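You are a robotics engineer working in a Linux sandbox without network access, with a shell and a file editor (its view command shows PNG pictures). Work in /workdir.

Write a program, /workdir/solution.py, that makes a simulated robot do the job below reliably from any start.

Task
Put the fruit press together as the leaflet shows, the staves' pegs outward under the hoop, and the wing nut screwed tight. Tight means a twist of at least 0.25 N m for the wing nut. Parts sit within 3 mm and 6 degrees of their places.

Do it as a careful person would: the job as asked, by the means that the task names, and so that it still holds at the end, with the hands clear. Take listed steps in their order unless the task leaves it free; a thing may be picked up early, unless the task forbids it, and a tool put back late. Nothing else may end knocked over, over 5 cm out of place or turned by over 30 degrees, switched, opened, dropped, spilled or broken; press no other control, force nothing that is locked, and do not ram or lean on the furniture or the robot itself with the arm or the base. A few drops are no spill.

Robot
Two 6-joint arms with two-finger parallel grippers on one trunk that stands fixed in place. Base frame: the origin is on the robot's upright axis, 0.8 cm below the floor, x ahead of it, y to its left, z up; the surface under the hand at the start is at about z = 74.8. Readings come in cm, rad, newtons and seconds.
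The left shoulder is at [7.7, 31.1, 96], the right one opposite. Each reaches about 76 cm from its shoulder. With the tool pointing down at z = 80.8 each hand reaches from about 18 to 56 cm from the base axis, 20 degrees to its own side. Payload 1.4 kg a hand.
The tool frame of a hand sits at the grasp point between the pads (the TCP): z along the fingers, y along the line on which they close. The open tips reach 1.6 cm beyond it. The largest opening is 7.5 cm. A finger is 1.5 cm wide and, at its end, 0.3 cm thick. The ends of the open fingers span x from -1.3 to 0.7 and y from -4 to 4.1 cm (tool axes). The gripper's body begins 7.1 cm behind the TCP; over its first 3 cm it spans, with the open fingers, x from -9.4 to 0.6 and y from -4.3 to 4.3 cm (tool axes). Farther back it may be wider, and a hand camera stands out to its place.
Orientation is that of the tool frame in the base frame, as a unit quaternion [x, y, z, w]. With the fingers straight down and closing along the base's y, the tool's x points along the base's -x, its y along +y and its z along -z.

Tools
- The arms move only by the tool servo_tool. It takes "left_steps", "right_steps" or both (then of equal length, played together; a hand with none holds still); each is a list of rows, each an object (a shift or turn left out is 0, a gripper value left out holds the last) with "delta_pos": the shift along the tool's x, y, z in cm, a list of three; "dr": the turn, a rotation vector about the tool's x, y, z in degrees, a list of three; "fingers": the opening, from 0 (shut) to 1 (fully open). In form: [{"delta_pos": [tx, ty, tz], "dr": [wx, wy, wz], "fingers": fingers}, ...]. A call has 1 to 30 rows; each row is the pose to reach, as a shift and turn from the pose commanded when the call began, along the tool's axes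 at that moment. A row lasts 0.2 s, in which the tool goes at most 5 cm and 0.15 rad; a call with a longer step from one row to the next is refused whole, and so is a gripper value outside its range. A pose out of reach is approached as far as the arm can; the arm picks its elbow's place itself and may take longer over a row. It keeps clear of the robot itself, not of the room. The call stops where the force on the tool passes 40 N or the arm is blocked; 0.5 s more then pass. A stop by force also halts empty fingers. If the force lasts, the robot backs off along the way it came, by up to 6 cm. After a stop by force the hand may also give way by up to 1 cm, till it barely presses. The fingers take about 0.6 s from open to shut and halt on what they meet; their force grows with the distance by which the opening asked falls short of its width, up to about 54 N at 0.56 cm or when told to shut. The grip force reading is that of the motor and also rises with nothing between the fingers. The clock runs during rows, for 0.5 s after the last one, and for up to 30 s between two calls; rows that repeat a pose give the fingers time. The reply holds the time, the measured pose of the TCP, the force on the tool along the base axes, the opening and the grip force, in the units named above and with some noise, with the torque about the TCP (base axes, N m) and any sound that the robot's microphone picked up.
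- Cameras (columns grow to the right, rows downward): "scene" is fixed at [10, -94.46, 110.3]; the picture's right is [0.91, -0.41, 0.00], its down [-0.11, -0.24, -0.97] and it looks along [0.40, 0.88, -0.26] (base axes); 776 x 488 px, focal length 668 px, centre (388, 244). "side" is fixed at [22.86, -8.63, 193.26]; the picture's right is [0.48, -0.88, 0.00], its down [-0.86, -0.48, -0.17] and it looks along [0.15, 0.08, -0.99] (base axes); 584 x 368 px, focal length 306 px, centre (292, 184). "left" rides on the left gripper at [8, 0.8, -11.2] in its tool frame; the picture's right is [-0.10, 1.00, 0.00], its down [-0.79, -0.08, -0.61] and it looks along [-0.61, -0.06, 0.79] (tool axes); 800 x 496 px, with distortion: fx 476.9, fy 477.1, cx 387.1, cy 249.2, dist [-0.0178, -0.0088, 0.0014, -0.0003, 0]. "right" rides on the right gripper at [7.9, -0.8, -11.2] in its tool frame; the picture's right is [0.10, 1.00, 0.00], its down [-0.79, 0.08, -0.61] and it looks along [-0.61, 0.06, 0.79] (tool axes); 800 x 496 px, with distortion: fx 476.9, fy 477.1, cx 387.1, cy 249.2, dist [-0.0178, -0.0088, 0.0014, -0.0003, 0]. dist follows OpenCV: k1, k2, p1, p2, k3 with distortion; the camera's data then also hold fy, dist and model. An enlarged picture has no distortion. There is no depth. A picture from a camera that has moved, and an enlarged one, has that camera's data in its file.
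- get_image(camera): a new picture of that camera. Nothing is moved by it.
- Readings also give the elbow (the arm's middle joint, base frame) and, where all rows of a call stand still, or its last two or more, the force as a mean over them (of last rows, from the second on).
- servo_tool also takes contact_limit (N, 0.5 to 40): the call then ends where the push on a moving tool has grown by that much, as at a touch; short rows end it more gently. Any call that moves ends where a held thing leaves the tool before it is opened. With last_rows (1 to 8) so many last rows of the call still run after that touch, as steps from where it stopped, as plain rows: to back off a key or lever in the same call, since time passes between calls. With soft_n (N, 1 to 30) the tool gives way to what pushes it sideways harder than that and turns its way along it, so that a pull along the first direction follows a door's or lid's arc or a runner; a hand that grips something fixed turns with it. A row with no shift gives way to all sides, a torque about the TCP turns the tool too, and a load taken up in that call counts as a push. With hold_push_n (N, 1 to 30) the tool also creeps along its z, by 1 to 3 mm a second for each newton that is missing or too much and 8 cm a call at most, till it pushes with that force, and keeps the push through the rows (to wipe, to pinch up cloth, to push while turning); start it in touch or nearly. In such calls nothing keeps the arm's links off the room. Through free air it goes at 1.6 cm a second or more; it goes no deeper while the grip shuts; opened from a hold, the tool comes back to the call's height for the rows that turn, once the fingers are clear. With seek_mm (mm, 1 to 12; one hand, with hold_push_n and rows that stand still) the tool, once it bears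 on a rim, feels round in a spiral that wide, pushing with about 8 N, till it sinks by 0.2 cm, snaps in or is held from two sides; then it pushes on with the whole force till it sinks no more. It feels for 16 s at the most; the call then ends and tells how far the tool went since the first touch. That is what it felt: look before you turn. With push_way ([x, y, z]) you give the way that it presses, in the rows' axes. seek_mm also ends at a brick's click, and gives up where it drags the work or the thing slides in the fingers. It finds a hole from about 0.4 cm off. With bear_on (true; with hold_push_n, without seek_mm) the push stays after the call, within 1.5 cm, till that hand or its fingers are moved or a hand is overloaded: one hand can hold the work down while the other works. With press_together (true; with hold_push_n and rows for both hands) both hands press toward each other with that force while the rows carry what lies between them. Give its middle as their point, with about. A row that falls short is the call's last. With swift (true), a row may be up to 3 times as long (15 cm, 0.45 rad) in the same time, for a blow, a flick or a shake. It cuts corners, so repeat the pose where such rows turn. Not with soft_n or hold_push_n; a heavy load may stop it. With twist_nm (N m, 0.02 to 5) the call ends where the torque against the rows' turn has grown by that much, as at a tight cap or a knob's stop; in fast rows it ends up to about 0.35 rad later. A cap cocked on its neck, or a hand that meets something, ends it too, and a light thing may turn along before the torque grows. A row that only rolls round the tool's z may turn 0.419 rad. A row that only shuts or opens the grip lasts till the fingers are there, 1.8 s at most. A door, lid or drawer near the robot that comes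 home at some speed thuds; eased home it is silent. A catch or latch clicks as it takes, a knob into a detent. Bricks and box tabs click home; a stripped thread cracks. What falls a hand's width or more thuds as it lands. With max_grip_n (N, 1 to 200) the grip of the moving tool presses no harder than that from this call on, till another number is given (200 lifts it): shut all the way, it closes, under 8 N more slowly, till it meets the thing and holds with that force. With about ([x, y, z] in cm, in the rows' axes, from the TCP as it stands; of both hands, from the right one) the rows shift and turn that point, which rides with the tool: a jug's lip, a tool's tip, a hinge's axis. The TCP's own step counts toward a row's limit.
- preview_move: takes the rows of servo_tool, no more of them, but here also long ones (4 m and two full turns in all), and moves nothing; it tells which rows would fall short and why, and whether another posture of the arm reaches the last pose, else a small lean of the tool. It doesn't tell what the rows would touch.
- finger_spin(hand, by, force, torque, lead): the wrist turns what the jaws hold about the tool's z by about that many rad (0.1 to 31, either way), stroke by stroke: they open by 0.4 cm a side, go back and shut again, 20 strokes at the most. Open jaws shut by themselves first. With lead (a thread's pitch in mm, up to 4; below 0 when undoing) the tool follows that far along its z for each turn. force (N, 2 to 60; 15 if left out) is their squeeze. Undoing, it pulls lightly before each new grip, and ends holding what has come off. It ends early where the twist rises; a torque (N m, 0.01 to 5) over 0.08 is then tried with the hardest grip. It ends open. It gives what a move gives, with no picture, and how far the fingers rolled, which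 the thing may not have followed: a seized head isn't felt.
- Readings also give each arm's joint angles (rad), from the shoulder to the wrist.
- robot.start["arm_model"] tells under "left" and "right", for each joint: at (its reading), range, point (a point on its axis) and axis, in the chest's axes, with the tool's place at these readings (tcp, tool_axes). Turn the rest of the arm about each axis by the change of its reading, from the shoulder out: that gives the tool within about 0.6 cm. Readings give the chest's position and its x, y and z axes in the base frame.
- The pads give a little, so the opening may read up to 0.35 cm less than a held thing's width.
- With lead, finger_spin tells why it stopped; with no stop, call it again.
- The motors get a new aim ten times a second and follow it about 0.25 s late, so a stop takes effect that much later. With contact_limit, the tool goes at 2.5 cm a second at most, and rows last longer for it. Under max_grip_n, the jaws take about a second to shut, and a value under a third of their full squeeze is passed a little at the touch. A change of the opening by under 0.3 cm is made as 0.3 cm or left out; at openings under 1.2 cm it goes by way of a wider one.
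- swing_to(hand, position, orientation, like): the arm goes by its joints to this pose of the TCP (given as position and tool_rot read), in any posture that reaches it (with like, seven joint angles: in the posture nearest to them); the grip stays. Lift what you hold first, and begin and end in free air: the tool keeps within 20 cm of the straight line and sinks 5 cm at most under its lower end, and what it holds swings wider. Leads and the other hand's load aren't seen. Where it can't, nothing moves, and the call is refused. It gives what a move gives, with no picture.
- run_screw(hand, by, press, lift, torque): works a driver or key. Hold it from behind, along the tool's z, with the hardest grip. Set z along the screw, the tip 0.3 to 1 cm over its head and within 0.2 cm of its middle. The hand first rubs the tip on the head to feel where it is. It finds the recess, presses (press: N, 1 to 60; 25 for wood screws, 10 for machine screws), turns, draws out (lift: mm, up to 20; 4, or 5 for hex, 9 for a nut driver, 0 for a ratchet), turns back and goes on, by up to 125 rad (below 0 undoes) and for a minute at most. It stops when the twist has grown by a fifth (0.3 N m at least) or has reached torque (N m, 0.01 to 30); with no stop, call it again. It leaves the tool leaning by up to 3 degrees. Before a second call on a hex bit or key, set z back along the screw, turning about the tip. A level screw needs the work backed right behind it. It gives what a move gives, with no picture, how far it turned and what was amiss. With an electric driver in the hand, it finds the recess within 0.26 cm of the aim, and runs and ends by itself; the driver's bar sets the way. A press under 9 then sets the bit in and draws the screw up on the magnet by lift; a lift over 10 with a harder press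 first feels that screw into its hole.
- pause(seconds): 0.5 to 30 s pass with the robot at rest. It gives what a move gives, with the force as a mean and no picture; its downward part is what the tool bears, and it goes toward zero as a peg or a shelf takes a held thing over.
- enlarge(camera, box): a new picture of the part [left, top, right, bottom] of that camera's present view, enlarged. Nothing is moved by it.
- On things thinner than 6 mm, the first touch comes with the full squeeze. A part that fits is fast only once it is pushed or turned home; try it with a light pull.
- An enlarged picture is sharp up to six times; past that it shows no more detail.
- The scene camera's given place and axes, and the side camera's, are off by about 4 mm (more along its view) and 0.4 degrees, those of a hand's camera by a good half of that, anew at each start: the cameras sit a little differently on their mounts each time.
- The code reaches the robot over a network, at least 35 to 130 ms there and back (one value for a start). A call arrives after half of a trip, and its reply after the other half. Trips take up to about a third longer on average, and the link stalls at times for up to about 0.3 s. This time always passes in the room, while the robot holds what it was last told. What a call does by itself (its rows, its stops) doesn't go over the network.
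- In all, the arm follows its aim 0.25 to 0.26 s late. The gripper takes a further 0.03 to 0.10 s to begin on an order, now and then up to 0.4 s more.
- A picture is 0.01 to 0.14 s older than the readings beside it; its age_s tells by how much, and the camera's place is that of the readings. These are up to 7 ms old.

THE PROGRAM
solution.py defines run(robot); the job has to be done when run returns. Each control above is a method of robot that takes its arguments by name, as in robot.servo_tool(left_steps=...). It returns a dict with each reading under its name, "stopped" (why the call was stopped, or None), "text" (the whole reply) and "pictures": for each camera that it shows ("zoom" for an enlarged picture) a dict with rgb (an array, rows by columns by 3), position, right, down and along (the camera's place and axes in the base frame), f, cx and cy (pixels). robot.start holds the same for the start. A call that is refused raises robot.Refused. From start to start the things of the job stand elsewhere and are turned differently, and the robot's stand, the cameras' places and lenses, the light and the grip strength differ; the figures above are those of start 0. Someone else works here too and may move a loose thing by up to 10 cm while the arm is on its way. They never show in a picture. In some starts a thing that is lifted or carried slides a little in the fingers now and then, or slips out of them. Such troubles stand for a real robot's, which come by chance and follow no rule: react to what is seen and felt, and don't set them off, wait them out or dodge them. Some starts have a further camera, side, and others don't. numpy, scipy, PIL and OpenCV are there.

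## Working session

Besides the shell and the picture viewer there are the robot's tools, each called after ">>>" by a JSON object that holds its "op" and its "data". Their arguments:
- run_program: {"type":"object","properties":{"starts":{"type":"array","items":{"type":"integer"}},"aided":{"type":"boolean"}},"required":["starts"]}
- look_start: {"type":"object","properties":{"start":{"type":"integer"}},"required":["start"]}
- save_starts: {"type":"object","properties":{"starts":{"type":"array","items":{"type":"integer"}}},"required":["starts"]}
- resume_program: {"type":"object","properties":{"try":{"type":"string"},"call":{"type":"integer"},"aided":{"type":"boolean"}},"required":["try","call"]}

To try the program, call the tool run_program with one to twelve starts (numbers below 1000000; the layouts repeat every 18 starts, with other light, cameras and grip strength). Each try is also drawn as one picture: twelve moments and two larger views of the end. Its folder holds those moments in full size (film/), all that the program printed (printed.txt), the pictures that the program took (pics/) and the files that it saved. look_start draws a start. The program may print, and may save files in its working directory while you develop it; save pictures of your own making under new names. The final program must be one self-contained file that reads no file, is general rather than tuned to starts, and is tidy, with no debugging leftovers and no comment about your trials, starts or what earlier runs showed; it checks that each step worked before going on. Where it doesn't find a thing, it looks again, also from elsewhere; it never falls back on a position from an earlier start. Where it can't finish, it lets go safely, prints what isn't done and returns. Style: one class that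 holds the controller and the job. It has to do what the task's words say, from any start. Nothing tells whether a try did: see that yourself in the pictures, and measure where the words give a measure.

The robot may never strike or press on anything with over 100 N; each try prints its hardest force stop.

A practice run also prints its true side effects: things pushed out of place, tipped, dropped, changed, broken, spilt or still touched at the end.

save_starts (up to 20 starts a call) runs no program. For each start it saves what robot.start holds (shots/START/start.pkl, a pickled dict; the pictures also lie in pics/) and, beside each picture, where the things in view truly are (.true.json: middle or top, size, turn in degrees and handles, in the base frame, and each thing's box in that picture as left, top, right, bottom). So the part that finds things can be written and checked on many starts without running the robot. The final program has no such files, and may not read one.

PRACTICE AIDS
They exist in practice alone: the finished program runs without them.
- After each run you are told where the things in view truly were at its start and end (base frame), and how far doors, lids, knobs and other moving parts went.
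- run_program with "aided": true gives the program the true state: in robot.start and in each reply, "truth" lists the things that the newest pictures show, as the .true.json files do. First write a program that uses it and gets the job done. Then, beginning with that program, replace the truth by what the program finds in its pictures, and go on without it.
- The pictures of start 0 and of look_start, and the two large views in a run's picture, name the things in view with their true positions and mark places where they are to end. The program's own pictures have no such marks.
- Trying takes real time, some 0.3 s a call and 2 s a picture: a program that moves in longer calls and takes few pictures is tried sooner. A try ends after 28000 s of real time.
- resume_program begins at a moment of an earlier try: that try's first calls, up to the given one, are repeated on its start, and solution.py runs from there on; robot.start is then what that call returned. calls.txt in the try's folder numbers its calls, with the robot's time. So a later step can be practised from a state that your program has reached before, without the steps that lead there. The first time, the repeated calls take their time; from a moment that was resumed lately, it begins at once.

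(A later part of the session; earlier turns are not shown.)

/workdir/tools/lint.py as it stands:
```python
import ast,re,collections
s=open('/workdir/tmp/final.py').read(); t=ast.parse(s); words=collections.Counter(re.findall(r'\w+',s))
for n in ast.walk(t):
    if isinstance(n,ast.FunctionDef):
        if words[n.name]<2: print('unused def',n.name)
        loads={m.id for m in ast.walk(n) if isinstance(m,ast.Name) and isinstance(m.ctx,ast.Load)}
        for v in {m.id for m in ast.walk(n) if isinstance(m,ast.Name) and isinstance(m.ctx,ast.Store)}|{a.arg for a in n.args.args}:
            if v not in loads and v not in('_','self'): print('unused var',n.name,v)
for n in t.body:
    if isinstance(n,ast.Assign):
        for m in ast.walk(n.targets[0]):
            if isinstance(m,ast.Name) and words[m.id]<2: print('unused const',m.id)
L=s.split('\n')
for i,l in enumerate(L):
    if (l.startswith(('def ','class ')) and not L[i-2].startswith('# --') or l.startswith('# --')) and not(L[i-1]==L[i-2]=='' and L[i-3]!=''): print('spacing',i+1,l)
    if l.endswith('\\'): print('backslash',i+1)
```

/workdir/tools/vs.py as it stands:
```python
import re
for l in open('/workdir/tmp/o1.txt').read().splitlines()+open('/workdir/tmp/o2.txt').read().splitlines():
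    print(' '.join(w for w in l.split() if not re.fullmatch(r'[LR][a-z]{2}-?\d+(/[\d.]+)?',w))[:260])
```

```bash
cd /workdir; cat virt_rand; timeout 570 ./virt_rand 0 16 > /dev/null; python3 tools/vs.py
```

```text
#!/bin/bash
./py exp/t_virt.py $(seq $1 2 $2) > tmp/o1.txt 2>&1 & ./py exp/t_virt.py $(seq $(($1+1)) 2 $2) > tmp/o2.txt 2>&1; wait
cat tmp/o1.txt tmp/o2.txt | python3 -c "
import sys,re,itertools
for l in sys.stdin:
    w=l.split(); n=sum(bool(re.fullmatch(r'[LR][a-z]{2}-?\d+(/.*)?',x)) for x in w)
    o=[x if x!='NUDGED' else 'N'+next((y[1:3] for y in w[i:] if re.match('[LR][a-z]{2}',y)),'') for i,x in enumerate(w) if not re.fullmatch(r'[LR][a-z]{2}-?\d+(/.*)?',x)]
    print(n,' '.join(k+('*%d'%c if (c:=len(list(g)))>1 else '') for k,g in itertools.groupby(o))[:230], l[l.index('STUCK'):].strip() if 'STUCK' in l else '')
"
S0 [54. -8.] 44s rows 726 pan@43,-14 NUDGED
S2 [34. -4.] 35s rows 652 pan@33,2
S4 [45. -1.] 44s rows 760 pan@40,-13
S6 [49. 5.] 31s rows 629 pan@36,-9
S8 [47. 1.] 36s rows 689 pan@36,-1 OTHER0.4(close_on<take) OTHER0.4(fetch<deliver)
S10 [47. -7.] 47s rows 642 pan@40,-6
S12 [40. 5.] 35s rows 819
S14 [51. -6.] 58s rows 867 pan@41,-14 NUDGED
S16 [54. -8.] 37s rows 679 pan@43,-12 TIGHT-0.4/-0.4/4.0
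S1 [35. 0.] 33s rows 675 pan@36,6
S3 [41. -5.] 40s rows 740 pan@34,-5 OTHER0.6(travel<approach)
S5 [ 45. -11.] 44s rows 687 pan@40,-10
S7 [49. -8.] 51s rows 902 pan@38,-3 NUDGED TIGHT0.2/0.2/3.9
S9 [50. -8.] 41s rows 687 pan@35,-5
S11 [48. 4.] 35s rows 744 pan@42,12
S13 [55. -2.] 43s rows 757 pan@38,-5
S15 [50. 16.] 36s rows 718 pan@37,11
```

```bash
cd /workdir; cp -r src old/src_c12b; ./build final; cp solution.py tmp/final.py; python3 tools/lint.py; ./res
```

```text
2549 lines
unused def __init__
2680 lines
```

>>> {"op": "run_program", "data": {"starts": [254,255,256,257,258,259,260,261,262,263,267,271]}}

```text
start 254: the program ran to its end; ended at 1361 s after 874 calls; force stops 0; side effects: none; picture: runs/059_start254/film.png
truly, at the start (base frame, cm): press pan middle [44.9, -10.8, 81.5], turned -92.0 degrees; oak stave middle [47.5, 6.6, 79.0], turned -147.0 degrees; oak stave middle [26.2, 30.8, 79.0], turned -123.0 degrees; oak stave middle [33.7, 38.2, 79.0], turned 146.0 degrees; oak stave middle [29.9, -9.2, 79.0], turned 25.0 degrees; oak stave middle [28.0, 20.0, 79.0], turned 51.0 degrees; oak stave middle [46.7, 36.9, 79.0], turned -79.0 degrees; oak stave middle [29.7, 2.3, 79.0], turned -152.0 degrees; oak stave middle [58.0, 9.1, 79.0], turned 26.0 degrees; steel hoop middle [57.5, 24.2, 74.8], turned -86.0 degrees; half plate middle [29.9, -40.8, 75.8], turned -22.0 degrees; beech block middle [52.6, -46.6, 76.0], turned 84.0 degrees; half plate middle [30.1, -55.2, 75.8], turned 106.0 degrees; beech block middle [59.7, -18.3, 76.0], turned -23.0 degrees; drilled block middle [41.2, -54.6, 75.8], turned -34.0 degrees; iron disc middle [43.4, -30.4, 74.6], turned 128.0 degrees
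truly, at the end (base frame, cm): press pan middle [38.8, -9.2, 81.5], turned -94.0 degrees; oak stave middle [40.5, -3.0, 82.0], turned 176.0 degrees; oak stave middle [35.9, -4.4, 82.0], turned -139.0 degrees; oak stave middle [39.6, -15.5, 82.0], turned -3.0 degrees; oak stave middle [46.3, -9.6, 82.0], turned 85.0 degrees; oak stave middle [44.2, -14.0, 82.0], turned 41.0 degrees; oak stave middle [35.4, -13.3, 82.0], turned -49.0 degrees; oak stave middle [44.8, -5.1, 82.0], turned 131.0 degrees; oak stave middle [33.8, -8.9, 82.0], turned -94.0 degrees; steel hoop middle [39.9, -9.1, 85.0], turned -94.0 degrees; half plate middle [37.6, -9.1, 78.8], turned 86.0 degrees; beech block middle [40.3, -7.4, 80.4], turned 86.0 degrees; half plate middle [42.7, -9.4, 78.8], turned -94.0 degrees; beech block middle [40.0, -11.1, 80.4], turned -94.0 degrees; drilled block middle [40.0, -9.3, 84.2], turned 86.0 degrees; iron disc middle [40.0, -9.3, 86.6], turned -149.0 degrees
[1356|872|384] nut [  0.01   0.01  14.68  -0.25   0.01 -19.87] True
The press is put together and tight.
[1360|874|384] END real 2341 cpu 137

start 255: the program ran to its end; ended at 1572 s after 956 calls; force stops 0; side effects: none; picture: runs/059_start255/film.png
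truly, at the start (base frame, cm): press pan middle [47.8, 4.8, 81.8], turned -92.0 degrees; oak stave middle [59.7, 52.4, 79.3], turned 10.0 degrees; oak stave middle [30.1, 53.8, 79.3], turned -41.0 degrees; oak stave middle [30.1, -3.5, 79.3], turned -10.0 degrees; oak stave middle [29.5, 10.6, 79.3], turned -139.0 degrees; oak stave middle [41.8, 44.5, 79.7], turned -92.0 degrees; oak stave middle [39.4, 52.6, 79.3], turned 94.0 degrees; oak stave middle [67.7, 4.9, 79.3], turned -100.0 degrees; oak stave middle [28.2, 23.6, 79.3], turned 161.0 degrees; steel hoop middle [59.9, 33.8, 75.1], turned -32.0 degrees; half plate middle [41.8, -14.1, 76.1], turned 51.0 degrees; beech block middle [52.5, -34.4, 76.3], turned 170.0 degrees; half plate middle [35.4, -37.3, 76.1], turned 48.0 degrees; beech block middle [54.8, -10.6, 76.3], turned 166.0 degrees; drilled block middle [64.4, -23.9, 76.1], turned 15.0 degrees; iron disc middle [66.5, -13.1, 74.9], turned -132.0 degrees
truly, at the end (base frame, cm): press pan middle [38.1, 10.6, 81.8], turned -60.0 degrees; oak stave middle [33.1, 12.9, 82.3], turned -105.0 degrees; oak stave middle [33.7, 8.2, 82.3], turned -60.0 degrees; oak stave middle [37.5, 5.2, 82.3], turned -15.0 degrees; oak stave middle [45.3, 9.6, 82.3], turned 75.0 degrees; oak stave middle [40.9, 17.3, 82.3], turned 165.0 degrees; oak stave middle [42.3, 6.0, 82.3], turned 30.0 degrees; oak stave middle [36.0, 16.8, 82.3], turned -150.0 degrees; oak stave middle [44.7, 14.4, 82.3], turned 120.0 degrees; steel hoop middle [39.2, 11.3, 85.3], turned -60.0 degrees; half plate middle [37.1, 9.9, 79.1], turned 121.0 degrees; beech block middle [40.2, 9.4, 80.7], turned 122.0 degrees; half plate middle [41.4, 12.4, 79.1], turned -60.0 degrees; beech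 block middle [38.4, 12.9, 80.7], turned -61.0 degrees; drilled block middle [39.2, 11.2, 84.5], turned 120.0 degrees; iron disc middle [39.2, 11.3, 86.9], turned -44.0 degrees
[311|158|140] STOPPED None ['left hand out of reach, approached as far as the arm can: row 2 (row 2: the arm w
[526|290|182] LOOK FOR beech block [41. -7.  1.] 1
[1566|954|412] nut [ -0.    -0.01  14.71   0.07  -0.05 -58.94] True
The press is put together and tight.
[1572|956|412] END real 2363 cpu 143

start 256: the program ran to its end; ended at 1357 s after 858 calls; force stops 0; side effects: none; picture: runs/059_start256/film.png
truly, at the start (base frame, cm): press pan middle [41.9, -4.9, 82.0], turned 95.0 degrees; oak stave middle [34.8, 41.6, 79.5], turned -97.0 degrees; oak stave middle [25.1, 29.7, 79.5], turned -154.0 degrees; oak stave middle [23.4, 14.6, 79.5], turned -34.0 degrees; oak stave middle [26.1, -11.1, 79.5], turned -28.0 degrees; oak stave middle [58.1, 14.4, 79.5], turned 161.0 degrees; oak stave middle [62.2, -4.1, 79.5], turned -56.0 degrees; oak stave middle [24.8, 1.7, 79.5], turned -80.0 degrees; oak stave middle [23.8, 20.4, 79.5], turned -83.0 degrees; steel hoop middle [50.9, 30.6, 75.3], turned 140.0 degrees; half plate middle [31.5, -34.8, 76.3], turned 106.0 degrees; beech block middle [60.2, -16.1, 76.5], turned -69.0 degrees; half plate middle [41.2, -52.5, 76.3], turned 121.0 degrees; beech block middle [36.7, -19.9, 76.5], turned -121.0 degrees; drilled block middle [47.4, -20.7, 76.3], turned 148.0 degrees; iron disc middle [25.4, -23.1, 75.1], turned -179.0 degrees
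truly, at the end (base frame, cm): press pan middle [37.9, -7.7, 82.0], turned 78.0 degrees; oak stave middle [30.5, -6.2, 82.5], turned -102.0 degrees; oak stave middle [40.1, -12.8, 82.5], turned 33.0 degrees; oak stave middle [37.9, -1.4, 82.5], turned 169.0 degrees; oak stave middle [42.8, -8.7, 82.5], turned 78.0 degrees; oak stave middle [35.4, -13.7, 82.5], turned -12.0 degrees; oak stave middle [31.4, -11.0, 82.5], turned -57.0 degrees; oak stave middle [41.9, -4.0, 82.5], turned 124.0 degrees; oak stave middle [33.2, -2.2, 82.5], turned -148.0 degrees; steel hoop middle [36.6, -7.5, 85.5], turned 78.0 degrees; half plate middle [34.3, -6.9, 79.3], turned 78.0 degrees; beech block middle [36.3, -9.3, 80.9], turned -102.0 degrees; half plate middle [39.2, -7.9, 79.3], turned -102.0 degrees; beech block middle [37.1, -5.6, 80.9], turned -102.0 degrees; drilled block middle [36.6, -7.4, 84.7], turned -101.0 degrees; iron disc middle [36.6, -7.5, 87.1], turned -155.0 degrees
[276|148|157] LOOK FOR half plate [ 42. -52.   0.] 1
[1351|856|402] nut [ -0.     0.01  14.69   0.58  -0.31 -83.65] True
The press is put together and tight.
[1356|858|402] END real 2101 cpu 146

start 257: the program ran to its end; ended at 1371 s after 857 calls; force stops 0; side effects: none; picture: runs/059_start257/film.png
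truly, at the start (base frame, cm): press pan middle [47.2, -8.0, 82.5], turned -82.0 degrees; oak stave middle [29.2, 40.3, 80.0], turned -7.0 degrees; oak stave middle [30.3, 0.0, 80.0], turned -64.0 degrees; oak stave middle [28.2, 6.2, 80.0], turned -90.0 degrees; oak stave middle [23.3, 30.6, 80.0], turned 121.0 degrees; oak stave middle [51.8, 35.3, 80.0], turned 21.0 degrees; oak stave middle [24.3, 13.4, 80.0], turned 151.0 degrees; oak stave middle [53.8, 5.8, 80.0], turned 21.0 degrees; oak stave middle [31.4, -16.6, 80.0], turned -81.0 degrees; steel hoop middle [53.5, 20.4, 75.8], turned -95.0 degrees; half plate middle [37.5, -28.7, 76.8], turned 64.0 degrees; beech block middle [48.9, -37.5, 77.0], turned -25.0 degrees; half plate middle [33.9, -42.0, 76.8], turned 73.0 degrees; beech block middle [42.7, -53.7, 77.0], turned 27.0 degrees; drilled block middle [53.6, -24.2, 76.8], turned -6.0 degrees; iron disc middle [64.0, -25.9, 75.6], turned -103.0 degrees
truly, at the end (base frame, cm): press pan middle [38.7, -9.9, 82.5], turned -97.0 degrees; oak stave middle [43.9, -15.0, 83.0], turned 38.0 degrees; oak stave middle [36.1, -5.1, 83.0], turned -142.0 degrees; oak stave middle [40.7, -3.8, 83.0], turned 173.0 degrees; oak stave middle [39.3, -16.2, 83.0], turned -7.0 degrees; oak stave middle [35.1, -13.9, 83.0], turned -51.0 degrees; oak stave middle [46.3, -10.8, 83.0], turned 83.0 degrees; oak stave middle [33.8, -9.3, 83.0], turned -97.0 degrees; oak stave middle [44.9, -6.2, 83.0], turned 128.0 degrees; steel hoop middle [40.0, -10.0, 85.9], turned -96.0 degrees; half plate middle [37.5, -9.7, 79.8], turned 83.0 degrees; beech block middle [39.8, -11.9, 81.4], turned 83.0 degrees; half plate middle [42.5, -10.3, 79.8], turned -97.0 degrees;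 beech block middle [40.2, -8.2, 81.4], turned 83.0 degrees; drilled block middle [40.1, -10.0, 85.2], turned 84.0 degrees; iron disc middle [40.1, -10.1, 87.6], turned -31.0 degrees
[1366|855|387] nut [ -0.02  -0.02  14.69  -0.22   0.15 -32.49] True
The press is put together and tight.
[1371|857|387] END real 2291 cpu 140

start 258: the program ran to its end; ended at 1407 s after 943 calls; force stops 0; side effects: none; picture: runs/059_start258/film.png
truly, at the start (base frame, cm): press pan middle [35.0, -1.5, 81.6], turned -17.0 degrees; oak stave middle [24.1, 22.1, 79.1], turned 81.0 degrees; oak stave middle [38.3, 46.0, 79.1], turned -40.0 degrees; oak stave middle [57.5, 4.0, 79.1], turned -78.0 degrees; oak stave middle [27.3, 32.5, 79.1], turned -51.0 degrees; oak stave middle [53.6, 20.1, 79.1], turned 132.0 degrees; oak stave middle [52.1, 11.2, 79.1], turned 118.0 degrees; oak stave middle [60.0, 14.9, 79.1], turned 46.0 degrees; oak stave middle [45.8, 18.7, 79.1], turned -130.0 degrees; steel hoop middle [56.6, 37.8, 74.9], turned -99.0 degrees; half plate middle [56.1, -7.0, 75.9], turned 39.0 degrees; beech block middle [31.7, -19.3, 76.1], turned 59.0 degrees; half plate middle [33.5, -35.5, 75.9], turned -61.0 degrees; beech block middle [51.3, -17.9, 76.1], turned -130.0 degrees; drilled block middle [47.0, -42.5, 75.9], turned -33.0 degrees; iron disc middle [60.3, -18.8, 74.7], turned 169.0 degrees
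truly, at the end (base frame, cm): press pan middle [33.3, -1.1, 81.6], turned -16.0 degrees; oak stave middle [39.1, 3.2, 82.1], turned 119.0 degrees; oak stave middle [28.0, -2.9, 82.1], turned -61.0 degrees; oak stave middle [30.5, 5.7, 82.1], turned -151.0 degrees; oak stave middle [31.9, -5.9, 82.1], turned -16.0 degrees; oak stave middle [39.6, -1.5, 82.1], turned 74.0 degrees; oak stave middle [35.3, 6.2, 82.1], turned 164.0 degrees; oak stave middle [27.5, 1.9, 82.1], turned -106.0 degrees; oak stave middle [36.7, -5.3, 82.1], turned 30.0 degrees; steel hoop middle [33.5, 0.1, 85.0], turned -16.0 degrees; half plate middle [33.0, -2.2, 78.9], turned 164.0 degrees; beech block middle [35.5, -0.3, 80.5], turned 164.0 degrees; half plate middle [34.4, 2.5, 78.9], turned -16.0 degrees; beech block middle [31.9, 0.7, 80.5], turned -16.0 degrees; drilled block middle [33.6, 0.1, 84.3], turned -16.0 degrees; iron disc middle [33.6, 0.2, 86.7], turned 157.0 degrees
[372|229|188] SLIPPED beech block [ 49.9 -11.8  22.9]
[372|229|188] LOOK FOR beech block [ 50. -12.   7.] 0
[1403|941|422] nut [ 0.   -0.   14.71  0.53  0.44 35.  ] True
The press is put together and tight.
[1407|943|422] END real 2433 cpu 139

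start 259: the program ran to its end; ended at 1559 s after 1004 calls; force stops 0; side effects: none; picture: runs/059_start259/film.png
truly, at the start (base frame, cm): press pan middle [43.7, -7.4, 81.6], turned 9.0 degrees; oak stave middle [26.5, 31.0, 79.1], turned -37.0 degrees; oak stave middle [39.8, 8.7, 79.1], turned 50.0 degrees; oak stave middle [28.3, -2.6, 79.1], turned 89.0 degrees; oak stave middle [51.2, 8.2, 79.1], turned 17.0 degrees; oak stave middle [25.7, 12.1, 79.1], turned -179.0 degrees; oak stave middle [62.5, -5.1, 79.1], turned 29.0 degrees; oak stave middle [44.3, 46.0, 79.1], turned 58.0 degrees; oak stave middle [61.3, 1.5, 79.1], turned 77.0 degrees; steel hoop middle [58.7, 28.0, 74.9], turned -3.0 degrees; half plate middle [41.9, -31.7, 75.9], turned 93.0 degrees; beech block middle [33.6, -38.2, 76.1], turned -88.0 degrees; half plate middle [34.4, -50.0, 75.9], turned 116.0 degrees; beech block middle [49.2, -50.6, 76.1], turned 23.0 degrees; drilled block middle [50.2, -37.2, 75.9], turned 105.0 degrees; iron disc middle [60.7, -35.6, 74.7], turned -138.0 degrees
truly, at the end (base frame, cm): press pan middle [39.8, -8.1, 81.6], turned 5.0 degrees; oak stave middle [33.4, -7.3, 82.1], turned -85.0 degrees; oak stave middle [45.9, -6.3, 82.1], turned 96.0 degrees; oak stave middle [43.7, -2.1, 82.1], turned 140.0 degrees; oak stave middle [34.8, -2.8, 82.1], turned -130.0 degrees; oak stave middle [39.1, -0.6, 82.1], turned -176.0 degrees; oak stave middle [44.4, -10.9, 82.1], turned 50.0 degrees; oak stave middle [35.5, -11.7, 82.1], turned -40.0 degrees; oak stave middle [40.2, -13.2, 82.1], turned 5.0 degrees; steel hoop middle [39.5, -6.9, 85.1], turned 4.0 degrees; half plate middle [39.9, -9.4, 78.9], turned -175.0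 degrees; beech block middle [41.6, -6.6, 80.5], turned 5.0 degrees; half plate middle [39.5, -4.4, 78.9], turned 5.0 degrees; beech block middle [37.8, -7.0, 80.5], turned -175.0 degrees; drilled block middle [39.6, -6.9, 84.3], turned 175.0 degrees; iron disc middle [39.8, -6.9, 86.7], turned -130.0 degrees
[933|611|317] LOOK FOR stave [45. -6.  2.] 3
[943|619|326] UNDO hoop for stave
[980|636|332]   peg 0.04 0.35 -0.16
[980|636|332] LOOK FOR stave [43. -2.  2.] 3
[1047|685|356] LOOK FOR stave [46. -6.  2.] 4
[1550|1001|469] nut [-0.02  0.01 14.69  0.11  0.08 67.5 ] True
Not done: drilled block.
[1559|1004|469] END real 2530 cpu 161

start 260: the program ran to its end; ended at 1517 s after 972 calls; force stops 0; side effects: none; picture: runs/059_start260/film.png
truly, at the start (base frame, cm): press pan middle [46.3, 0.9, 81.4], turned -87.0 degrees; oak stave middle [56.7, 16.9, 78.9], turned -84.0 degrees; oak stave middle [66.1, 25.1, 78.9], turned -40.0 degrees; oak stave middle [28.9, 29.1, 78.9], turned 109.0 degrees; oak stave middle [30.8, 8.3, 78.9], turned 173.0 degrees; oak stave middle [47.4, 15.9, 78.9], turned -40.0 degrees; oak stave middle [72.1, 31.0, 78.9], turned -96.0 degrees; oak stave middle [34.1, 51.1, 78.9], turned 154.0 degrees; oak stave middle [38.8, 17.7, 78.9], turned 163.0 degrees; steel hoop middle [49.3, 37.2, 74.7], turned 110.0 degrees; half plate middle [28.1, -2.2, 75.7], turned 131.0 degrees; beech block middle [39.6, -18.9, 75.9], turned 168.0 degrees; half plate middle [38.3, -34.8, 75.7], turned -87.0 degrees; beech block middle [61.6, -2.4, 75.9], turned 2.0 degrees; drilled block middle [52.9, -18.3, 75.7], turned -71.0 degrees; iron disc middle [58.4, -37.6, 74.5], turned 8.0 degrees
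truly, at the end (base frame, cm): press pan middle [36.0, -5.4, 81.4], turned -113.0 degrees; oak stave middle [39.5, -11.7, 81.9], turned 22.0 degrees; oak stave middle [31.4, -8.3, 81.9], turned -68.0 degrees; oak stave middle [43.0, -8.4, 81.9], turned 67.0 degrees; oak stave middle [43.0, -3.6, 81.9], turned 112.0 degrees; oak stave middle [34.7, -11.7, 81.9], turned -23.0 degrees; oak stave middle [31.5, -3.4, 81.9], turned -113.0 degrees; oak stave middle [34.9, 0.0, 81.9], turned -158.0 degrees; oak stave middle [39.7, 0.0, 81.9], turned 157.0 degrees; steel hoop middle [37.2, -5.8, 84.9], turned -113.0 degrees; half plate middle [35.0, -4.8, 78.7], turned 67.0 degrees; beech block middle [38.0, -4.0, 80.3], turned 67.0 degrees; half plate middle [39.6, -6.8, 78.7], turned -113.0 degrees; beech block middle [36.6, -7.6, 80.3], turned 67.0 degrees; drilled block middle [37.3, -5.9, 84.1], turned 66.0 degrees; iron disc middle [37.2, -6.0, 86.5], turned -28.0 degrees
[357|197|157] SLIPPED beech block [ 49.7 -30.3   6.4]
[357|197|157] LOOK FOR beech block [ 50. -30.   2.] 0
[1022|668|324] SLIPPED hoop [49.9 37.3  5.5]
[1022|668|324] LOOK FOR hoop [50. 37.  2.] 0
[1512|970|419] nut [  0.02   0.01  14.69   0.29   0.16 158.45] True
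The press is put together and tight.
[1516|972|419] END real 2394 cpu 165

start 261: the program ran to its end; ended at 1426 s after 864 calls; force stops 0; side effects: none; picture: runs/059_start261/film.png
truly, at the start (base frame, cm): press pan middle [47.6, -7.5, 81.2], turned -82.0 degrees; oak stave middle [27.6, 2.1, 78.7], turned 81.0 degrees; oak stave middle [56.0, 7.6, 78.7], turned -1.0 degrees; oak stave middle [57.5, 18.6, 78.7], turned 90.0 degrees; oak stave middle [47.9, 15.2, 78.7], turned 88.0 degrees; oak stave middle [40.2, 43.4, 78.7], turned -146.0 degrees; oak stave middle [25.0, 36.6, 78.7], turned -161.0 degrees; oak stave middle [26.7, 8.4, 78.7], turned 37.0 degrees; oak stave middle [41.0, 37.8, 78.7], turned -36.0 degrees; steel hoop middle [54.0, 33.9, 74.5], turned 101.0 degrees; half plate middle [31.4, -28.4, 75.5], turned 107.0 degrees; beech block middle [40.1, -30.8, 75.7], turned 170.0 degrees; half plate middle [43.3, -50.5, 75.5], turned -45.0 degrees; beech block middle [29.1, -10.6, 75.7], turned -161.0 degrees; drilled block middle [51.4, -24.3, 75.5], turned 180.0 degrees; iron disc middle [56.9, -33.3, 74.3], turned 15.0 degrees
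truly, at the end (base frame, cm): press pan middle [38.5, -11.7, 81.2], turned -93.0 degrees; oak stave middle [46.1, -12.1, 81.7], turned 87.0 degrees; oak stave middle [35.2, -16.1, 81.7], turned -48.0 degrees; oak stave middle [33.5, -11.5, 81.7], turned -93.0 degrees; oak stave middle [39.5, -18.1, 81.7], turned -3.0 degrees; oak stave middle [40.1, -5.5, 81.7], turned 177.0 degrees; oak stave middle [35.6, -7.2, 81.7], turned -139.0 degrees; oak stave middle [44.5, -7.6, 81.7], turned 132.0 degrees; oak stave middle [44.0, -16.5, 81.7], turned 42.0 degrees; steel hoop middle [39.8, -11.8, 84.6], turned 86.0 degrees; half plate middle [37.4, -11.6, 78.5], turned 87.0 degrees; beech block middle [39.8, -13.6, 80.1], turned 87.0 degrees; half plate middle [42.3, -11.9, 78.5], turned -93.0 degrees; beech block middle [40.0, -9.8, 80.1], turned 87.0 degrees; drilled block middle [39.7, -11.8, 83.9], turned -93.0 degrees; iron disc middle [39.7, -11.8, 86.3], turned 95.0 degrees
[139|88|119]   peg -0.9 1.03 -1.93
[1420|862|385] nut [  -0.01    0.01   14.69   -0.45    0.79 -113.19] True
The press is put together and tight.
[1426|864|385] END real 2082 cpu 155

start 262: the program ran to its end; ended at 1305 s after 866 calls; force stops 0; side effects: none; picture: runs/059_start262/film.png
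truly, at the start (base frame, cm): press pan middle [34.2, -2.6, 82.3], turned -177.0 degrees; oak stave middle [28.2, 44.9, 79.8], turned 176.0 degrees; oak stave middle [45.2, 44.3, 79.8], turned 105.0 degrees; oak stave middle [47.4, 5.9, 79.8], turned -52.0 degrees; oak stave middle [24.1, 24.8, 79.8], turned 8.0 degrees; oak stave middle [37.5, 49.9, 79.8], turned 98.0 degrees; oak stave middle [60.1, 7.3, 79.8], turned -53.0 degrees; oak stave middle [25.1, 37.5, 79.8], turned 72.0 degrees; oak stave middle [21.2, 30.1, 79.8], turned -128.0 degrees; steel hoop middle [50.9, 22.8, 75.6], turned -102.0 degrees; half plate middle [33.8, -28.8, 76.6], turned -33.0 degrees; beech block middle [54.9, -15.3, 76.8], turned -20.0 degrees; half plate middle [33.6, -42.5, 76.6], turned -40.0 degrees; beech block middle [54.5, -5.8, 76.8], turned -53.0 degrees; drilled block middle [41.0, -18.4, 76.6], turned 19.0 degrees; iron disc middle [52.6, -30.8, 75.4], turned -91.0 degrees
truly, at the end (base frame, cm): press pan middle [34.2, -2.6, 82.3], turned -177.0 degrees; oak stave middle [40.3, -3.6, 82.8], turned 93.0 degrees; oak stave middle [38.6, 0.8, 82.8], turned 138.0 degrees; oak stave middle [34.7, -10.1, 82.8], turned 3.0 degrees; oak stave middle [39.0, -8.1, 82.8], turned 48.0 degrees; oak stave middle [28.2, -4.2, 82.8], turned -86.0 degrees; oak stave middle [29.6, 0.3, 82.8], turned -131.0 degrees; oak stave middle [30.1, -8.6, 82.8], turned -42.0 degrees; oak stave middle [34.0, 2.4, 82.8], turned -176.0 degrees; steel hoop middle [34.4, -3.9, 85.8], turned -177.0 degrees; half plate middle [34.2, -1.4, 79.6], turned 3.0 degrees; beech block middle [36.1, -3.8, 81.2], turned 3.0 degrees; half plate middle [34.4, -6.4, 79.6], turned -177.0 degrees; beech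 block middle [32.5, -4.0, 81.2], turned 3.0 degrees; drilled block middle [34.3, -3.9, 85.0], turned 3.0 degrees; iron disc middle [34.3, -4.0, 87.4], turned -89.0 degrees
[123|93|143]   peg -0.79 3.69 -4.48
[304|203|184] LOOK FOR stave [47.  6.  2.] 2
[1301|864|414] nut [   0.01   -0.     14.69    0.01   -0.44 -143.39] True
The press is put together and tight.
[1305|866|414] END real 2142 cpu 138

start 263: the program ran to its end; ended at 1472 s after 918 calls; force stops 0; side effects: none; picture: runs/059_start263/film.png
truly, at the start (base frame, cm): press pan middle [47.1, -8.6, 82.2], turned -11.0 degrees; oak stave middle [28.4, 40.1, 79.7], turned 54.0 degrees; oak stave middle [67.3, 4.6, 79.7], turned -93.0 degrees; oak stave middle [31.0, 7.0, 79.7], turned -38.0 degrees; oak stave middle [49.6, 46.0, 79.7], turned -85.0 degrees; oak stave middle [44.0, 42.9, 79.7], turned 109.0 degrees; oak stave middle [27.6, 33.0, 79.7], turned -44.0 degrees; oak stave middle [36.6, 49.0, 79.7], turned 166.0 degrees; oak stave middle [62.4, 0.6, 79.7], turned 122.0 degrees; steel hoop middle [57.3, 26.5, 75.5], turned -179.0 degrees; half plate middle [45.2, -32.2, 76.5], turned 3.0 degrees; beech block middle [70.4, -9.4, 76.7], turned 153.0 degrees; half plate middle [34.1, -36.0, 76.5], turned 91.0 degrees; beech block middle [43.8, -54.6, 76.7], turned -100.0 degrees; drilled block middle [72.6, -25.5, 76.5], turned 89.0 degrees; iron disc middle [66.3, -44.9, 75.3], turned -149.0 degrees
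truly, at the end (base frame, cm): press pan middle [36.7, -6.8, 82.2], turned -13.0 degrees; oak stave middle [31.6, -8.8, 82.7], turned -59.0 degrees; oak stave middle [31.0, -4.1, 82.7], turned -103.0 degrees; oak stave middle [42.3, -2.2, 82.7], turned 122.0 degrees; oak stave middle [38.4, 0.5, 82.7], turned 167.0 degrees; oak stave middle [33.7, -0.2, 82.7], turned -148.0 degrees; oak stave middle [35.5, -11.6, 82.7], turned -14.0 degrees; oak stave middle [43.1, -7.0, 82.7], turned 77.0 degrees; oak stave middle [40.2, -10.9, 82.7], turned 31.0 degrees; steel hoop middle [37.1, -5.6, 85.6], turned 167.0 degrees; half plate middle [37.5, -3.1, 79.5], turned -13.0 degrees; beech block middle [35.2, -5.1, 81.1], turned 166.0 degrees; half plate middle [36.4, -8.0, 79.5], turned 166.0 degrees; beech block middle [38.9, -6.1, 81.1], turned -13.0 degrees; drilled block middle [37.1, -5.5, 84.9], turned -14.0 degrees; iron disc middle [36.9, -5.5, 87.3], turned -145.0 degrees
[381|232|175] LOOK FOR beech block [ 44. -23.   1.] 0
[439|276|199] nudge drilled block [ 1.9 -1.5  0.   0.  -0.  -1.3] [ 0.23  1.11  1.48 -0.47  1.74 -1.43]
[464|283|200] LOOK FOR drilled block [ 74. -27.   1.] 0
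[475|292|209] tow drilled block 7.3 [('r', [76.0, -28.0], 50, 4.844687013049786), ('r', [65.0, -28.0], 50, 4.8
[505|302|210] LOOK FOR drilled block [ 64. -28.   1.] 0
[1053|677|352] LOOK FOR disc [ 66. -45.   0.] 1
[1468|916|431] nut [  -0.01   -0.02   14.71   -0.14    0.35 -109.86] True
The press is put together and tight.
[1472|918|431] END real 2309 cpu 155

start 267: the program ran to its end; ended at 1607 s after 1064 calls; force stops 0; side effects: none; picture: runs/059_start267/film.png
truly, at the start (base frame, cm): press pan middle [54.5, -0.3, 81.4], turned -159.0 degrees; oak stave middle [27.0, 43.3, 78.9], turned 80.0 degrees; oak stave middle [30.2, 17.0, 78.9], turned 173.0 degrees; oak stave middle [32.8, 4.4, 78.9], turned -17.0 degrees; oak stave middle [33.6, -7.7, 78.9], turned -79.0 degrees; oak stave middle [46.5, 50.4, 78.9], turned 164.0 degrees; oak stave middle [34.6, 46.3, 78.9], turned -143.0 degrees; oak stave middle [48.8, 44.6, 78.9], turned -168.0 degrees; oak stave middle [34.7, 11.3, 78.9], turned 8.0 degrees; steel hoop middle [59.9, 27.8, 74.7], turned -72.0 degrees; half plate middle [45.8, -21.1, 75.8], turned 131.0 degrees; beech block middle [34.1, -18.0, 75.9], turned 24.0 degrees; half plate middle [34.1, -36.7, 75.8], turned -103.0 degrees; beech block middle [43.4, -33.2, 75.9], turned 138.0 degrees; drilled block middle [65.0, -40.7, 75.7], turned -162.0 degrees; iron disc middle [65.2, -29.6, 74.5], turned -17.0 degrees
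truly, at the end (base frame, cm): press pan middle [38.0, -2.6, 81.4], turned -140.0 degrees; oak stave middle [38.3, -9.8, 81.9], turned -6.0 degrees; oak stave middle [34.8, 1.3, 81.9], turned -140.0 degrees; oak stave middle [34.1, -7.5, 82.0], turned -50.0 degrees; oak stave middle [39.4, 2.8, 81.9], turned 175.0 degrees; oak stave middle [32.6, -2.9, 81.9], turned -95.0 degrees; oak stave middle [42.9, -8.4, 81.9], turned 40.0 degrees; oak stave middle [43.7, 0.4, 81.9], turned 130.0 degrees; oak stave middle [45.1, -4.1, 81.9], turned 85.0 degrees; steel hoop middle [39.0, -3.5, 85.0], turned -136.0 degrees; half plate middle [37.3, -1.5, 78.7], turned 39.0 degrees; beech block middle [37.3, -4.8, 80.3], turned -140.0 degrees; half plate middle [40.4, -5.5, 78.7], turned -140.0 degrees; beech block middle [40.3, -2.3, 80.3], turned 40.0 degrees; drilled block middle [38.8, -3.5, 84.1], turned -141.0 degrees; iron disc middle [38.9, -3.5, 86.5], turned 38.0 degrees
[1600|1061|452] nut [ 0.01  0.   14.69  0.01 -0.12  4.29] True
The press is put together and tight.
[1607|1064|452] END real 2653 cpu 154

start 271: the program ran to its end; ended at 1622 s after 993 calls; force stops 0; side effects: none; picture: runs/059_start271/film.png
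truly, at the start (base frame, cm): press pan middle [52.9, -8.0, 82.4], turned -95.0 degrees; oak stave middle [44.1, 41.5, 79.9], turned -118.0 degrees; oak stave middle [35.9, 8.7, 79.9], turned 140.0 degrees; oak stave middle [51.2, 26.6, 79.9], turned -92.0 degrees; oak stave middle [36.6, -13.3, 79.9], turned 0.0 degrees; oak stave middle [52.4, 14.7, 79.9], turned -47.0 degrees; oak stave middle [41.2, 33.1, 79.9], turned -14.0 degrees; oak stave middle [49.1, 35.8, 79.9], turned 125.0 degrees; oak stave middle [37.8, -0.4, 79.9], turned -115.0 degrees; steel hoop middle [69.6, 18.5, 75.7], turned 71.0 degrees; half plate middle [42.2, -46.0, 76.7], turned -81.0 degrees; beech block middle [63.2, -60.7, 76.9], turned 25.0 degrees; half plate middle [56.5, -45.9, 76.7], turned -83.0 degrees; beech block middle [47.5, -36.1, 76.9], turned -115.0 degrees; drilled block middle [69.2, -46.7, 76.7], turned -82.0 degrees; iron disc middle [48.7, -27.0, 75.5], turned 97.0 degrees
truly, at the end (base frame, cm): press pan middle [41.6, -13.8, 82.4], turned -104.0 degrees; oak stave middle [39.5, -8.7, 82.9], turned -149.0 degrees; oak stave middle [44.3, -7.9, 82.9], turned 167.0 degrees; oak stave middle [36.7, -12.6, 82.9], turned -104.0 degrees; oak stave middle [49.0, -15.6, 82.9], turned 76.0 degrees; oak stave middle [37.6, -17.4, 82.9], turned -59.0 degrees; oak stave middle [46.1, -19.4, 82.9], turned 32.0 degrees; oak stave middle [41.4, -20.2, 82.9], turned -14.0 degrees; oak stave middle [48.3, -10.8, 82.9], turned 121.0 degrees; steel hoop middle [42.8, -14.0, 85.8], turned -103.0 degrees; half plate middle [45.4, -14.6, 79.7], turned -104.0 degrees; beech block middle [42.4, -15.9, 81.3], turned 77.0 degrees; half plate middle [40.5, -13.4, 79.7], turned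 76.0 degrees; beech block middle [43.3, -12.3, 81.3], turned -104.0 degrees; drilled block middle [42.9, -14.0, 85.1], turned 77.0 degrees; iron disc middle [42.9, -14.1, 87.5], turned 170.0 degrees
[132|88|124]   peg -1.35 2.92 -4.28
[132|88|124]   peg -0.88 2.41 -3.29
[423|237|170] SLIPPED beech block [ 47.5 -36.    6.4]
[423|237|170] LOOK FOR beech block [ 48. -36.   2.] 0
[502|293|195] SLIPPED beech block [ 63.3 -60.7   6.3]
[502|293|195] LOOK FOR beech block [ 63. -61.   2.] 0
[582|354|223] nudge drilled block [1.2 0.6 0.  0.  0.  0.7] [-0.49  1.17  1.31 -0.41  1.12  0.8 ]
[606|361|224] LOOK FOR drilled block [ 70. -46.   1.] 0
[617|370|233] tow drilled block 7.3 [('r', [71.0, -46.0], 48, 5.143457007042862), ('r', [60.0, -43.0], 48, 5.1
[645|379|234] LOOK FOR drilled block [ 60. -43.   1.] 0
[1113|703|351] nudge hoop [-3.2  4.9  0.   0.   0.  -1.3] [ 0.36  1.2   0.98  0.37  1.49 -1.65]
[1147|712|352] LOOK FOR hoop [66. 23.  0.] 0
[1618|991|449] nut [  0.02   0.02  14.7   -0.07   0.15 -20.42] True
The press is put together and tight.
[1622|993|449] END real 2461 cpu 169
```

```bash
cd /workdir; grep -E "LEFT|CHECKPOINT|LOOK|UNDO|found|guess|mended|centre|peg|nut \[|tighten|stroke" runs/059_start259/log.txt | awk -F'[][|]' '$3>=250' | cut -c1-200
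```

```text
[433|272|195]   LEFT drilled block [ 0.07  0.08 -0.03  0.57 -0.12 -0.06]
[433|272|195] CHECKPOINT before stave 272
[440|274|196]   peg 0.35 -0.13 1.48
[468|296|204]   peg 0.71 -0.02 1.72
[468|296|204]   LEFT stave [ 0.04 -0.03  0.03  0.07  0.06  0.16]
[474|298|205]   peg 0.44 0.02 1.43
[503|320|213]   peg 0.5 -0.0 1.5
[503|320|213]   LEFT stave [-0.01  0.01  0.05 -0.26  0.19 -0.11]
[517|324|214]   peg 0.25 -0.08 1.33
[544|346|222]   peg 0.88 0.15 1.72
[544|346|222]   LEFT stave [ 0.    0.03  0.04  0.03 -0.04 -0.22]
[549|348|223]   peg 0.47 -0.08 1.55
[586|378|234]   peg 0.96 0.04 1.92
[586|378|234]   LEFT stave [ 0.04  0.    0.03 -0.13  0.08 -0.08]
[600|383|235]   peg 0.34 0.0 1.33
[655|425|249]   peg 0.83 -0.1 1.93
[655|425|249]   LEFT stave [-0.01  0.04  0.05 -0.14  0.    0.17]
[663|427|250]   peg 0.26 -0.14 1.4
[693|450|258]   peg 0.74 -0.02 1.76
[693|450|258]   LEFT stave [ 0.04  0.06  0.01 -0.11 -0.08  0.08]
[701|452|259]   peg 0.32 0.0 1.32
[721|465|262]   peg 0.24 -0.14 1.38
[733|469|263]   peg 0.37 0.14 1.23
[763|493|271]   peg 0.95 0.25 1.7
[763|493|271]   LEFT stave [ 0.01 -0.03  0.05  0.08 -0.09 -0.16]
[768|495|272]   peg 0.15 -0.02 1.17
[791|510|275]   peg 0.15 -0.06 1.21
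[794|512|276]   peg 0.68 -0.05 1.74
[818|533|284]   peg 1.14 0.01 2.13
[818|533|284]   LEFT stave [-0.04 -0.04  0.04 -0.32  0.09  0.15]
[818|533|284] CHECKPOINT before hoop 533
[857|558|293]   centre [-0.12 -0.06  0.55 -0.3  -4.23  0.26] [-2.7, 0.4, 8.4]
[862|564|296]   centre [-0.12 -0.06  0.55 -0.28 -4.35  0.31] [-2.9, -0.3, 4.2]
[867|570|299]   centre [-0.12 -0.06  0.55 -0.26 -4.37  0.33] [-3.5, 0.0, 4.3]
[871|576|302]   centre [-0.12 -0.06  0.55 -0.25 -4.35  0.33] [-2.5, -0.6, 2.4]
[881|585|305]   LEFT hoop [-0.12 -0.05  0.55 -0.26 -4.31  0.59]
[912|599|311] mended hoop [-0.12 -0.05  0.55] [-0.12 -0.07  0.27  2.17 -0.78 -1.23]
[933|611|317] mended hoop [-0.12 -0.07  0.27] [-0.06 -0.17  0.19  1.42  0.67 -1.3 ]
[933|611|317] LOOK FOR stave [45. -6.  2.] 3
[943|619|322] CHECKPOINT look 619
[943|619|322]   guess stave [45.2 -6.4  8.1] -85 [ 0. -0.  1.] 0.81 0.54 0.045
[943|619|326]   peg 0.15 0.0 0.15
[943|619|326]   found [45.2 -6.5  8.1] [0. 0. 1.] [0.81 0.54]
[943|619|326] UNDO hoop for stave
[980|636|332]   peg 0.04 0.35 -0.16
[980|636|332] LOOK FOR stave [43. -2.  2.] 3
[990|644|337] CHECKPOINT look 644
[990|644|337]   guess stave [44.  -5.1 10.6] 85 [ 0.5 -0.   0.9] 0.84 0.54 0.15
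[990|644|341]   peg 0.38 -0.7 1.09
[990|644|341]   found [44.  -5.1 10.5] [ 0.51 -0.03  0.86] [0.84 0.54]
[1000|647|342]   peg 0.3 -0.09 1.39
[1047|685|356]   peg 0.79 0.03 1.76
[1047|685|356]   LEFT stave [ 0.02 -0.08  0.04 -0.25 -0.08  0.08]
[1047|685|356] LOOK FOR stave [46. -6.  2.] 4
[1058|693|361] CHECKPOINT look 693
[1058|693|361]   guess stave [45.2 -6.5  8.1] 95 [ 0. -0.  1.] 0.87 0.73 0.045
[1058|693|365]   peg 0.45 -0.21 0.66
[1058|693|365]   found [45.2 -6.4  8.1] [ 0.   -0.01  1.  ] [0.87 0.73]
[1091|715|374]   centre [-0.17 -0.08  0.31  0.5   1.7  -0.12] [-2.1, -1.3, 4.4]
[1096|721|377]   centre [-0.1  -0.06  0.34  0.39  2.03  0.01] [2.7, 1.8, 2.5]
[1102|727|380]   centre [-0.08 -0.05  0.36  0.42  2.1  -0.  ] [6.8, 4.1, -1.8]
[1107|733|383]   LEFT hoop [-0.45 -0.1   0.07  0.35 -0.7  -0.25]
[1119|743|387]   centre [-0.45 -0.08  0.1   0.73 -0.48 -0.51] [-3.6, -3.1, 0.2]
[1124|749|390]   centre [-0.09  0.06  0.13  0.57 -0.18 -0.43] [-5.9, -2.4, -1.7]
[1128|754|393]   centre [-0.03  0.05  0.16  0.44  0.04 -0.28] [-9.8, -5.8, -2.3]
[1133|760|396] mended hoop [-0.45 -0.1   0.07] [-0.13 -0.05  0.1   0.67 -0.4  -0.22]
[1133|760|396] CHECKPOINT before disc 760
[1169|786|405]   LEFT disc [-0.01  0.06  0.01 -0.26 -0.14 -0.18]
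[1169|786|405] CHECKPOINT after build_up 786
[1169|786|405] nut [ 20.48 -15.98   1.5   -0.6    0.2    6.6 ] False
[1173|788|406]   watch wing nut [[0.66, 0.42]]
[1184|795|407]   watch wing nut [[0.89, 0.31]]
[1187|797|408]   watch wing nut [[0.84, 0.31]]
[1194|802|411]   watch wing nut [[0.83, 0.31], [0.7, 0.24], [0.8, 0.11]]
[1203|810|414]   watch wing nut [[0.83, 0.31], [0.7, 0.26], [0.87, 0.1]]
[1219|817|414]   stroke 0.8 [-0.07  0.05 15.67 -0.04 -0.23 44.41] J6 0.18 [-4.9, -4.3, -0.9] [0.09, -0.15, 0.09] 2.66
[1224|823|417]   watch wing nut [[0.78, 0.42], [0.76, 0.49], [0.8, 0.39]]
[1224|823|417] nut [-0.   -0.01 15.72  0.22  0.46 44.58] False
[1227|825|418]   watch wing nut [[0.77, 0.5]]
[1237|829|418]   stroke 1.7 [  0.05   0.05  15.66   0.23  -0.63 -52.11] J6 1.77 [8.0, 4.9, 1.7] [-0.5, 0.41, 0.12] 2.66
[1242|835|421]   watch wing nut [[0.78, 0.5], [0.77, 0.41], [0.84, 0.48]]
[1242|835|421] nut [  0.01  -0.    15.68   0.35  -0.01 -52.28] False
[1249|838|422]   watch wing nut [[0.78, 0.49]]
[1261|842|422]   stroke 3.1 [  0.01   0.04  15.81  -0.89  -0.22 129.94] J6 1.72 [5.9, 4.6, 1.5] [-0.28, -0.03, 0.14] 2.66
[1265|848|425]   watch wing nut [[0.79, 0.49], [0.75, 0.43], [0.84, 0.48]]
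[1265|848|425] nut [  0.     0.    15.59   0.01  -0.41 130.41] False
[1273|851|426]   watch wing nut [[0.76, 0.5]]
[1285|855|426]   stroke 3.14 [ -0.03   0.09  15.69   0.07  -0.6  -47.76] J6 1.70 [3.6, 1.7, 0.9] [-0.01, -0.35, 0.08] 2.66
[1290|861|429]   watch wing nut [[0.78, 0.49], [0.76, 0.43], [0.84, 0.48]]
[1290|861|429] nut [ -0.     0.    15.5    0.37   0.04 -47.59] False
[1297|864|430]   watch wing nut [[0.78, 0.49]]
[1309|868|430]   stroke 3.14 [  0.01   0.08  15.62  -0.76   0.03 132.66] J6 1.68 [3.5, 2.4, 1.1] [0.1, -0.41, 0.09] 2.66
[1314|874|433]   watch wing nut [[0.77, 0.5], [0.75, 0.43], [0.83, 0.49]]
[1314|874|433] nut [ -0.     0.01  15.42  -0.01  -0.59 132.93] False
[1321|877|434]   watch wing nut [[0.77, 0.5]]
[1332|881|434]   stroke 3.14 [  0.06  -0.01  15.53  -0.02  -0.67 -45.3 ] J6 1.66 [5.6, 3.8, 1.1] [0.01, -0.24, 0.09] 2.66
[1337|887|437]   watch wing nut [[0.79, 0.49], [0.77, 0.43], [0.84, 0.5]]
[1337|887|437] nut [ -0.     0.01  15.33   0.48  -0.01 -45.04] False
[1345|890|438]   watch wing nut [[0.77, 0.49]]
[1356|894|438]   stroke 3.14 [  0.06  -0.03  15.42  -0.5   -0.42 134.51] J6 1.64 [5.5, 2.7, 1.0] [-0.09, -0.23, 0.12] 2.66
[1361|900|441]   watch wing nut [[0.8, 0.5], [0.77, 0.44], [0.84, 0.5]]
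[1361|900|441] nut [ -0.01   0.01  15.25  -0.09  -0.76 134.79] False
[1368|903|442]   watch wing nut [[0.77, 0.49]]
[1379|907|442]   stroke 3.14 [  0.07  -0.11  15.34  -0.07  -0.77 -43.73] J6 1.63 [7.3, 3.3, 1.1] [-0.22, 0.16, 0.1] 2.66
[1384|913|445]   watch wing nut [[0.79, 0.49], [0.79, 0.44], [0.83, 0.49]]
[1384|913|445] nut [  0.    -0.    15.16   0.46  -0.   -43.3 ] False
[1391|916|446]   watch wing nut [[0.77, 0.49]]
[1402|920|446]   stroke 3.14 [  0.06   0.    15.27  -0.96  -0.1  136.1 ] J6 1.62 [6.9, 3.4, 1.7] [-0.24, 0.25, 0.12] 2.66
[1407|926|449]   watch wing nut [[0.79, 0.5], [0.76, 0.44], [0.84, 0.49]]
[1407|926|449] nut [ -0.01   0.01  15.07   0.03  -0.5  136.53] False
[1414|929|450]   watch wing nut [[0.76, 0.5]]
[1425|933|450]   stroke 3.14 [  0.01   0.05  15.2    0.07  -0.43 -41.94] J6 1.60 [5.9, 1.6, 1.1] [0.07, -0.27, 0.12] 2.66
[1430|939|453]   watch wing nut [[0.79, 0.49], [0.76, 0.45], [0.82, 0.49]]
[1430|939|453] nut [ -0.01   0.    14.99   0.52  -0.05 -41.6 ] False
[1438|942|454]   watch wing nut [[0.76, 0.5]]
[1449|946|454]   stroke 3.14 [  0.08  -0.07  15.09  -1.23   0.36 138.66] J6 1.57 [4.6, 1.4, 0.9] [0.17, -0.36, 0.11] 2.66
[1453|952|457]   watch wing nut [[0.77, 0.5], [0.76, 0.44], [0.84, 0.49]]
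[1453|952|457] nut [  0.     0.01  14.9   -0.02  -0.58 138.97] False
[1461|955|458]   watch wing nut [[0.76, 0.5]]
[1481|961|458]   stroke 3.14 [  0.04  -0.01  15.01  -0.36  -0.82 -40.24] J6 1.57 [7.4, 3.3, 1.6] [-0.17, 0.34, 0.11] 2.66
[1486|967|461]   watch wing nut [[0.79, 0.5], [0.76, 0.44], [0.84, 0.49]]
[1486|967|461] nut [ -0.01   0.01  14.81   0.54  -0.04 -39.91] False
[1494|970|462]   watch wing nut [[0.76, 0.5]]
[1514|976|462]   stroke 3.14 [  0.03   0.01  14.93  -0.79  -0.16 139.26] J6 1.56 [7.7, 3.2, 2.1] [-0.34, 0.53, 0.14] 2.66
[1519|982|465]   watch wing nut [[0.78, 0.5], [0.71, 0.45], [0.85, 0.49]]
[1519|982|465] nut [  0.     0.01  14.72  -0.13  -0.8  139.59] False
[1526|985|466]   watch wing nut [[0.75, 0.5]]
[1538|989|466]   stroke 3.14 [ 0.06 -0.08 14.81 -0.45 -0.03 67.78] J6 -0.21 [-0.2, 0.1, -2.3] [0.02, 0.22, 0.04] 2.66
[1539|990|466]   tighten -0.204 0.018 [2.4, 0.6, -0.6] [0.06, 0.29, 0.06] 2.66
[1541|991|466]   tighten -0.205 0.036 [1.3, 0.9, -1.2] [0.06, 0.3, 0.15] 2.66
[1542|992|466]   tighten -0.202 0.052 [0.4, -0.2, -0.2] [0.1, 0.34, 0.32] 2.66
[1543|993|466]   tighten -0.2 0.068 [1.1, -0.5, 1.2] [0.0, 0.37, 0.45] 2.66
[1544|994|466]   tighten -0.197 0.083 [2.2, 1.2, 0.9] [0.02, 0.36, 0.59] 2.66
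[1545|995|466]   tighten -0.191 0.095 [1.8, -1.1, 2.1] [0.08, 0.33, 0.7] 2.66
[1550|1001|469]   watch wing nut [[0.79, 0.5], [0.71, 0.46], [0.79, 0.39]]
[1550|1001|469] nut [-0.02  0.01 14.69  0.11  0.08 67.5 ] True
[1550|1001|469] CHECKPOINT after screw_nut 1001
[1559|1004|469] CHECKPOINT end 1004
```

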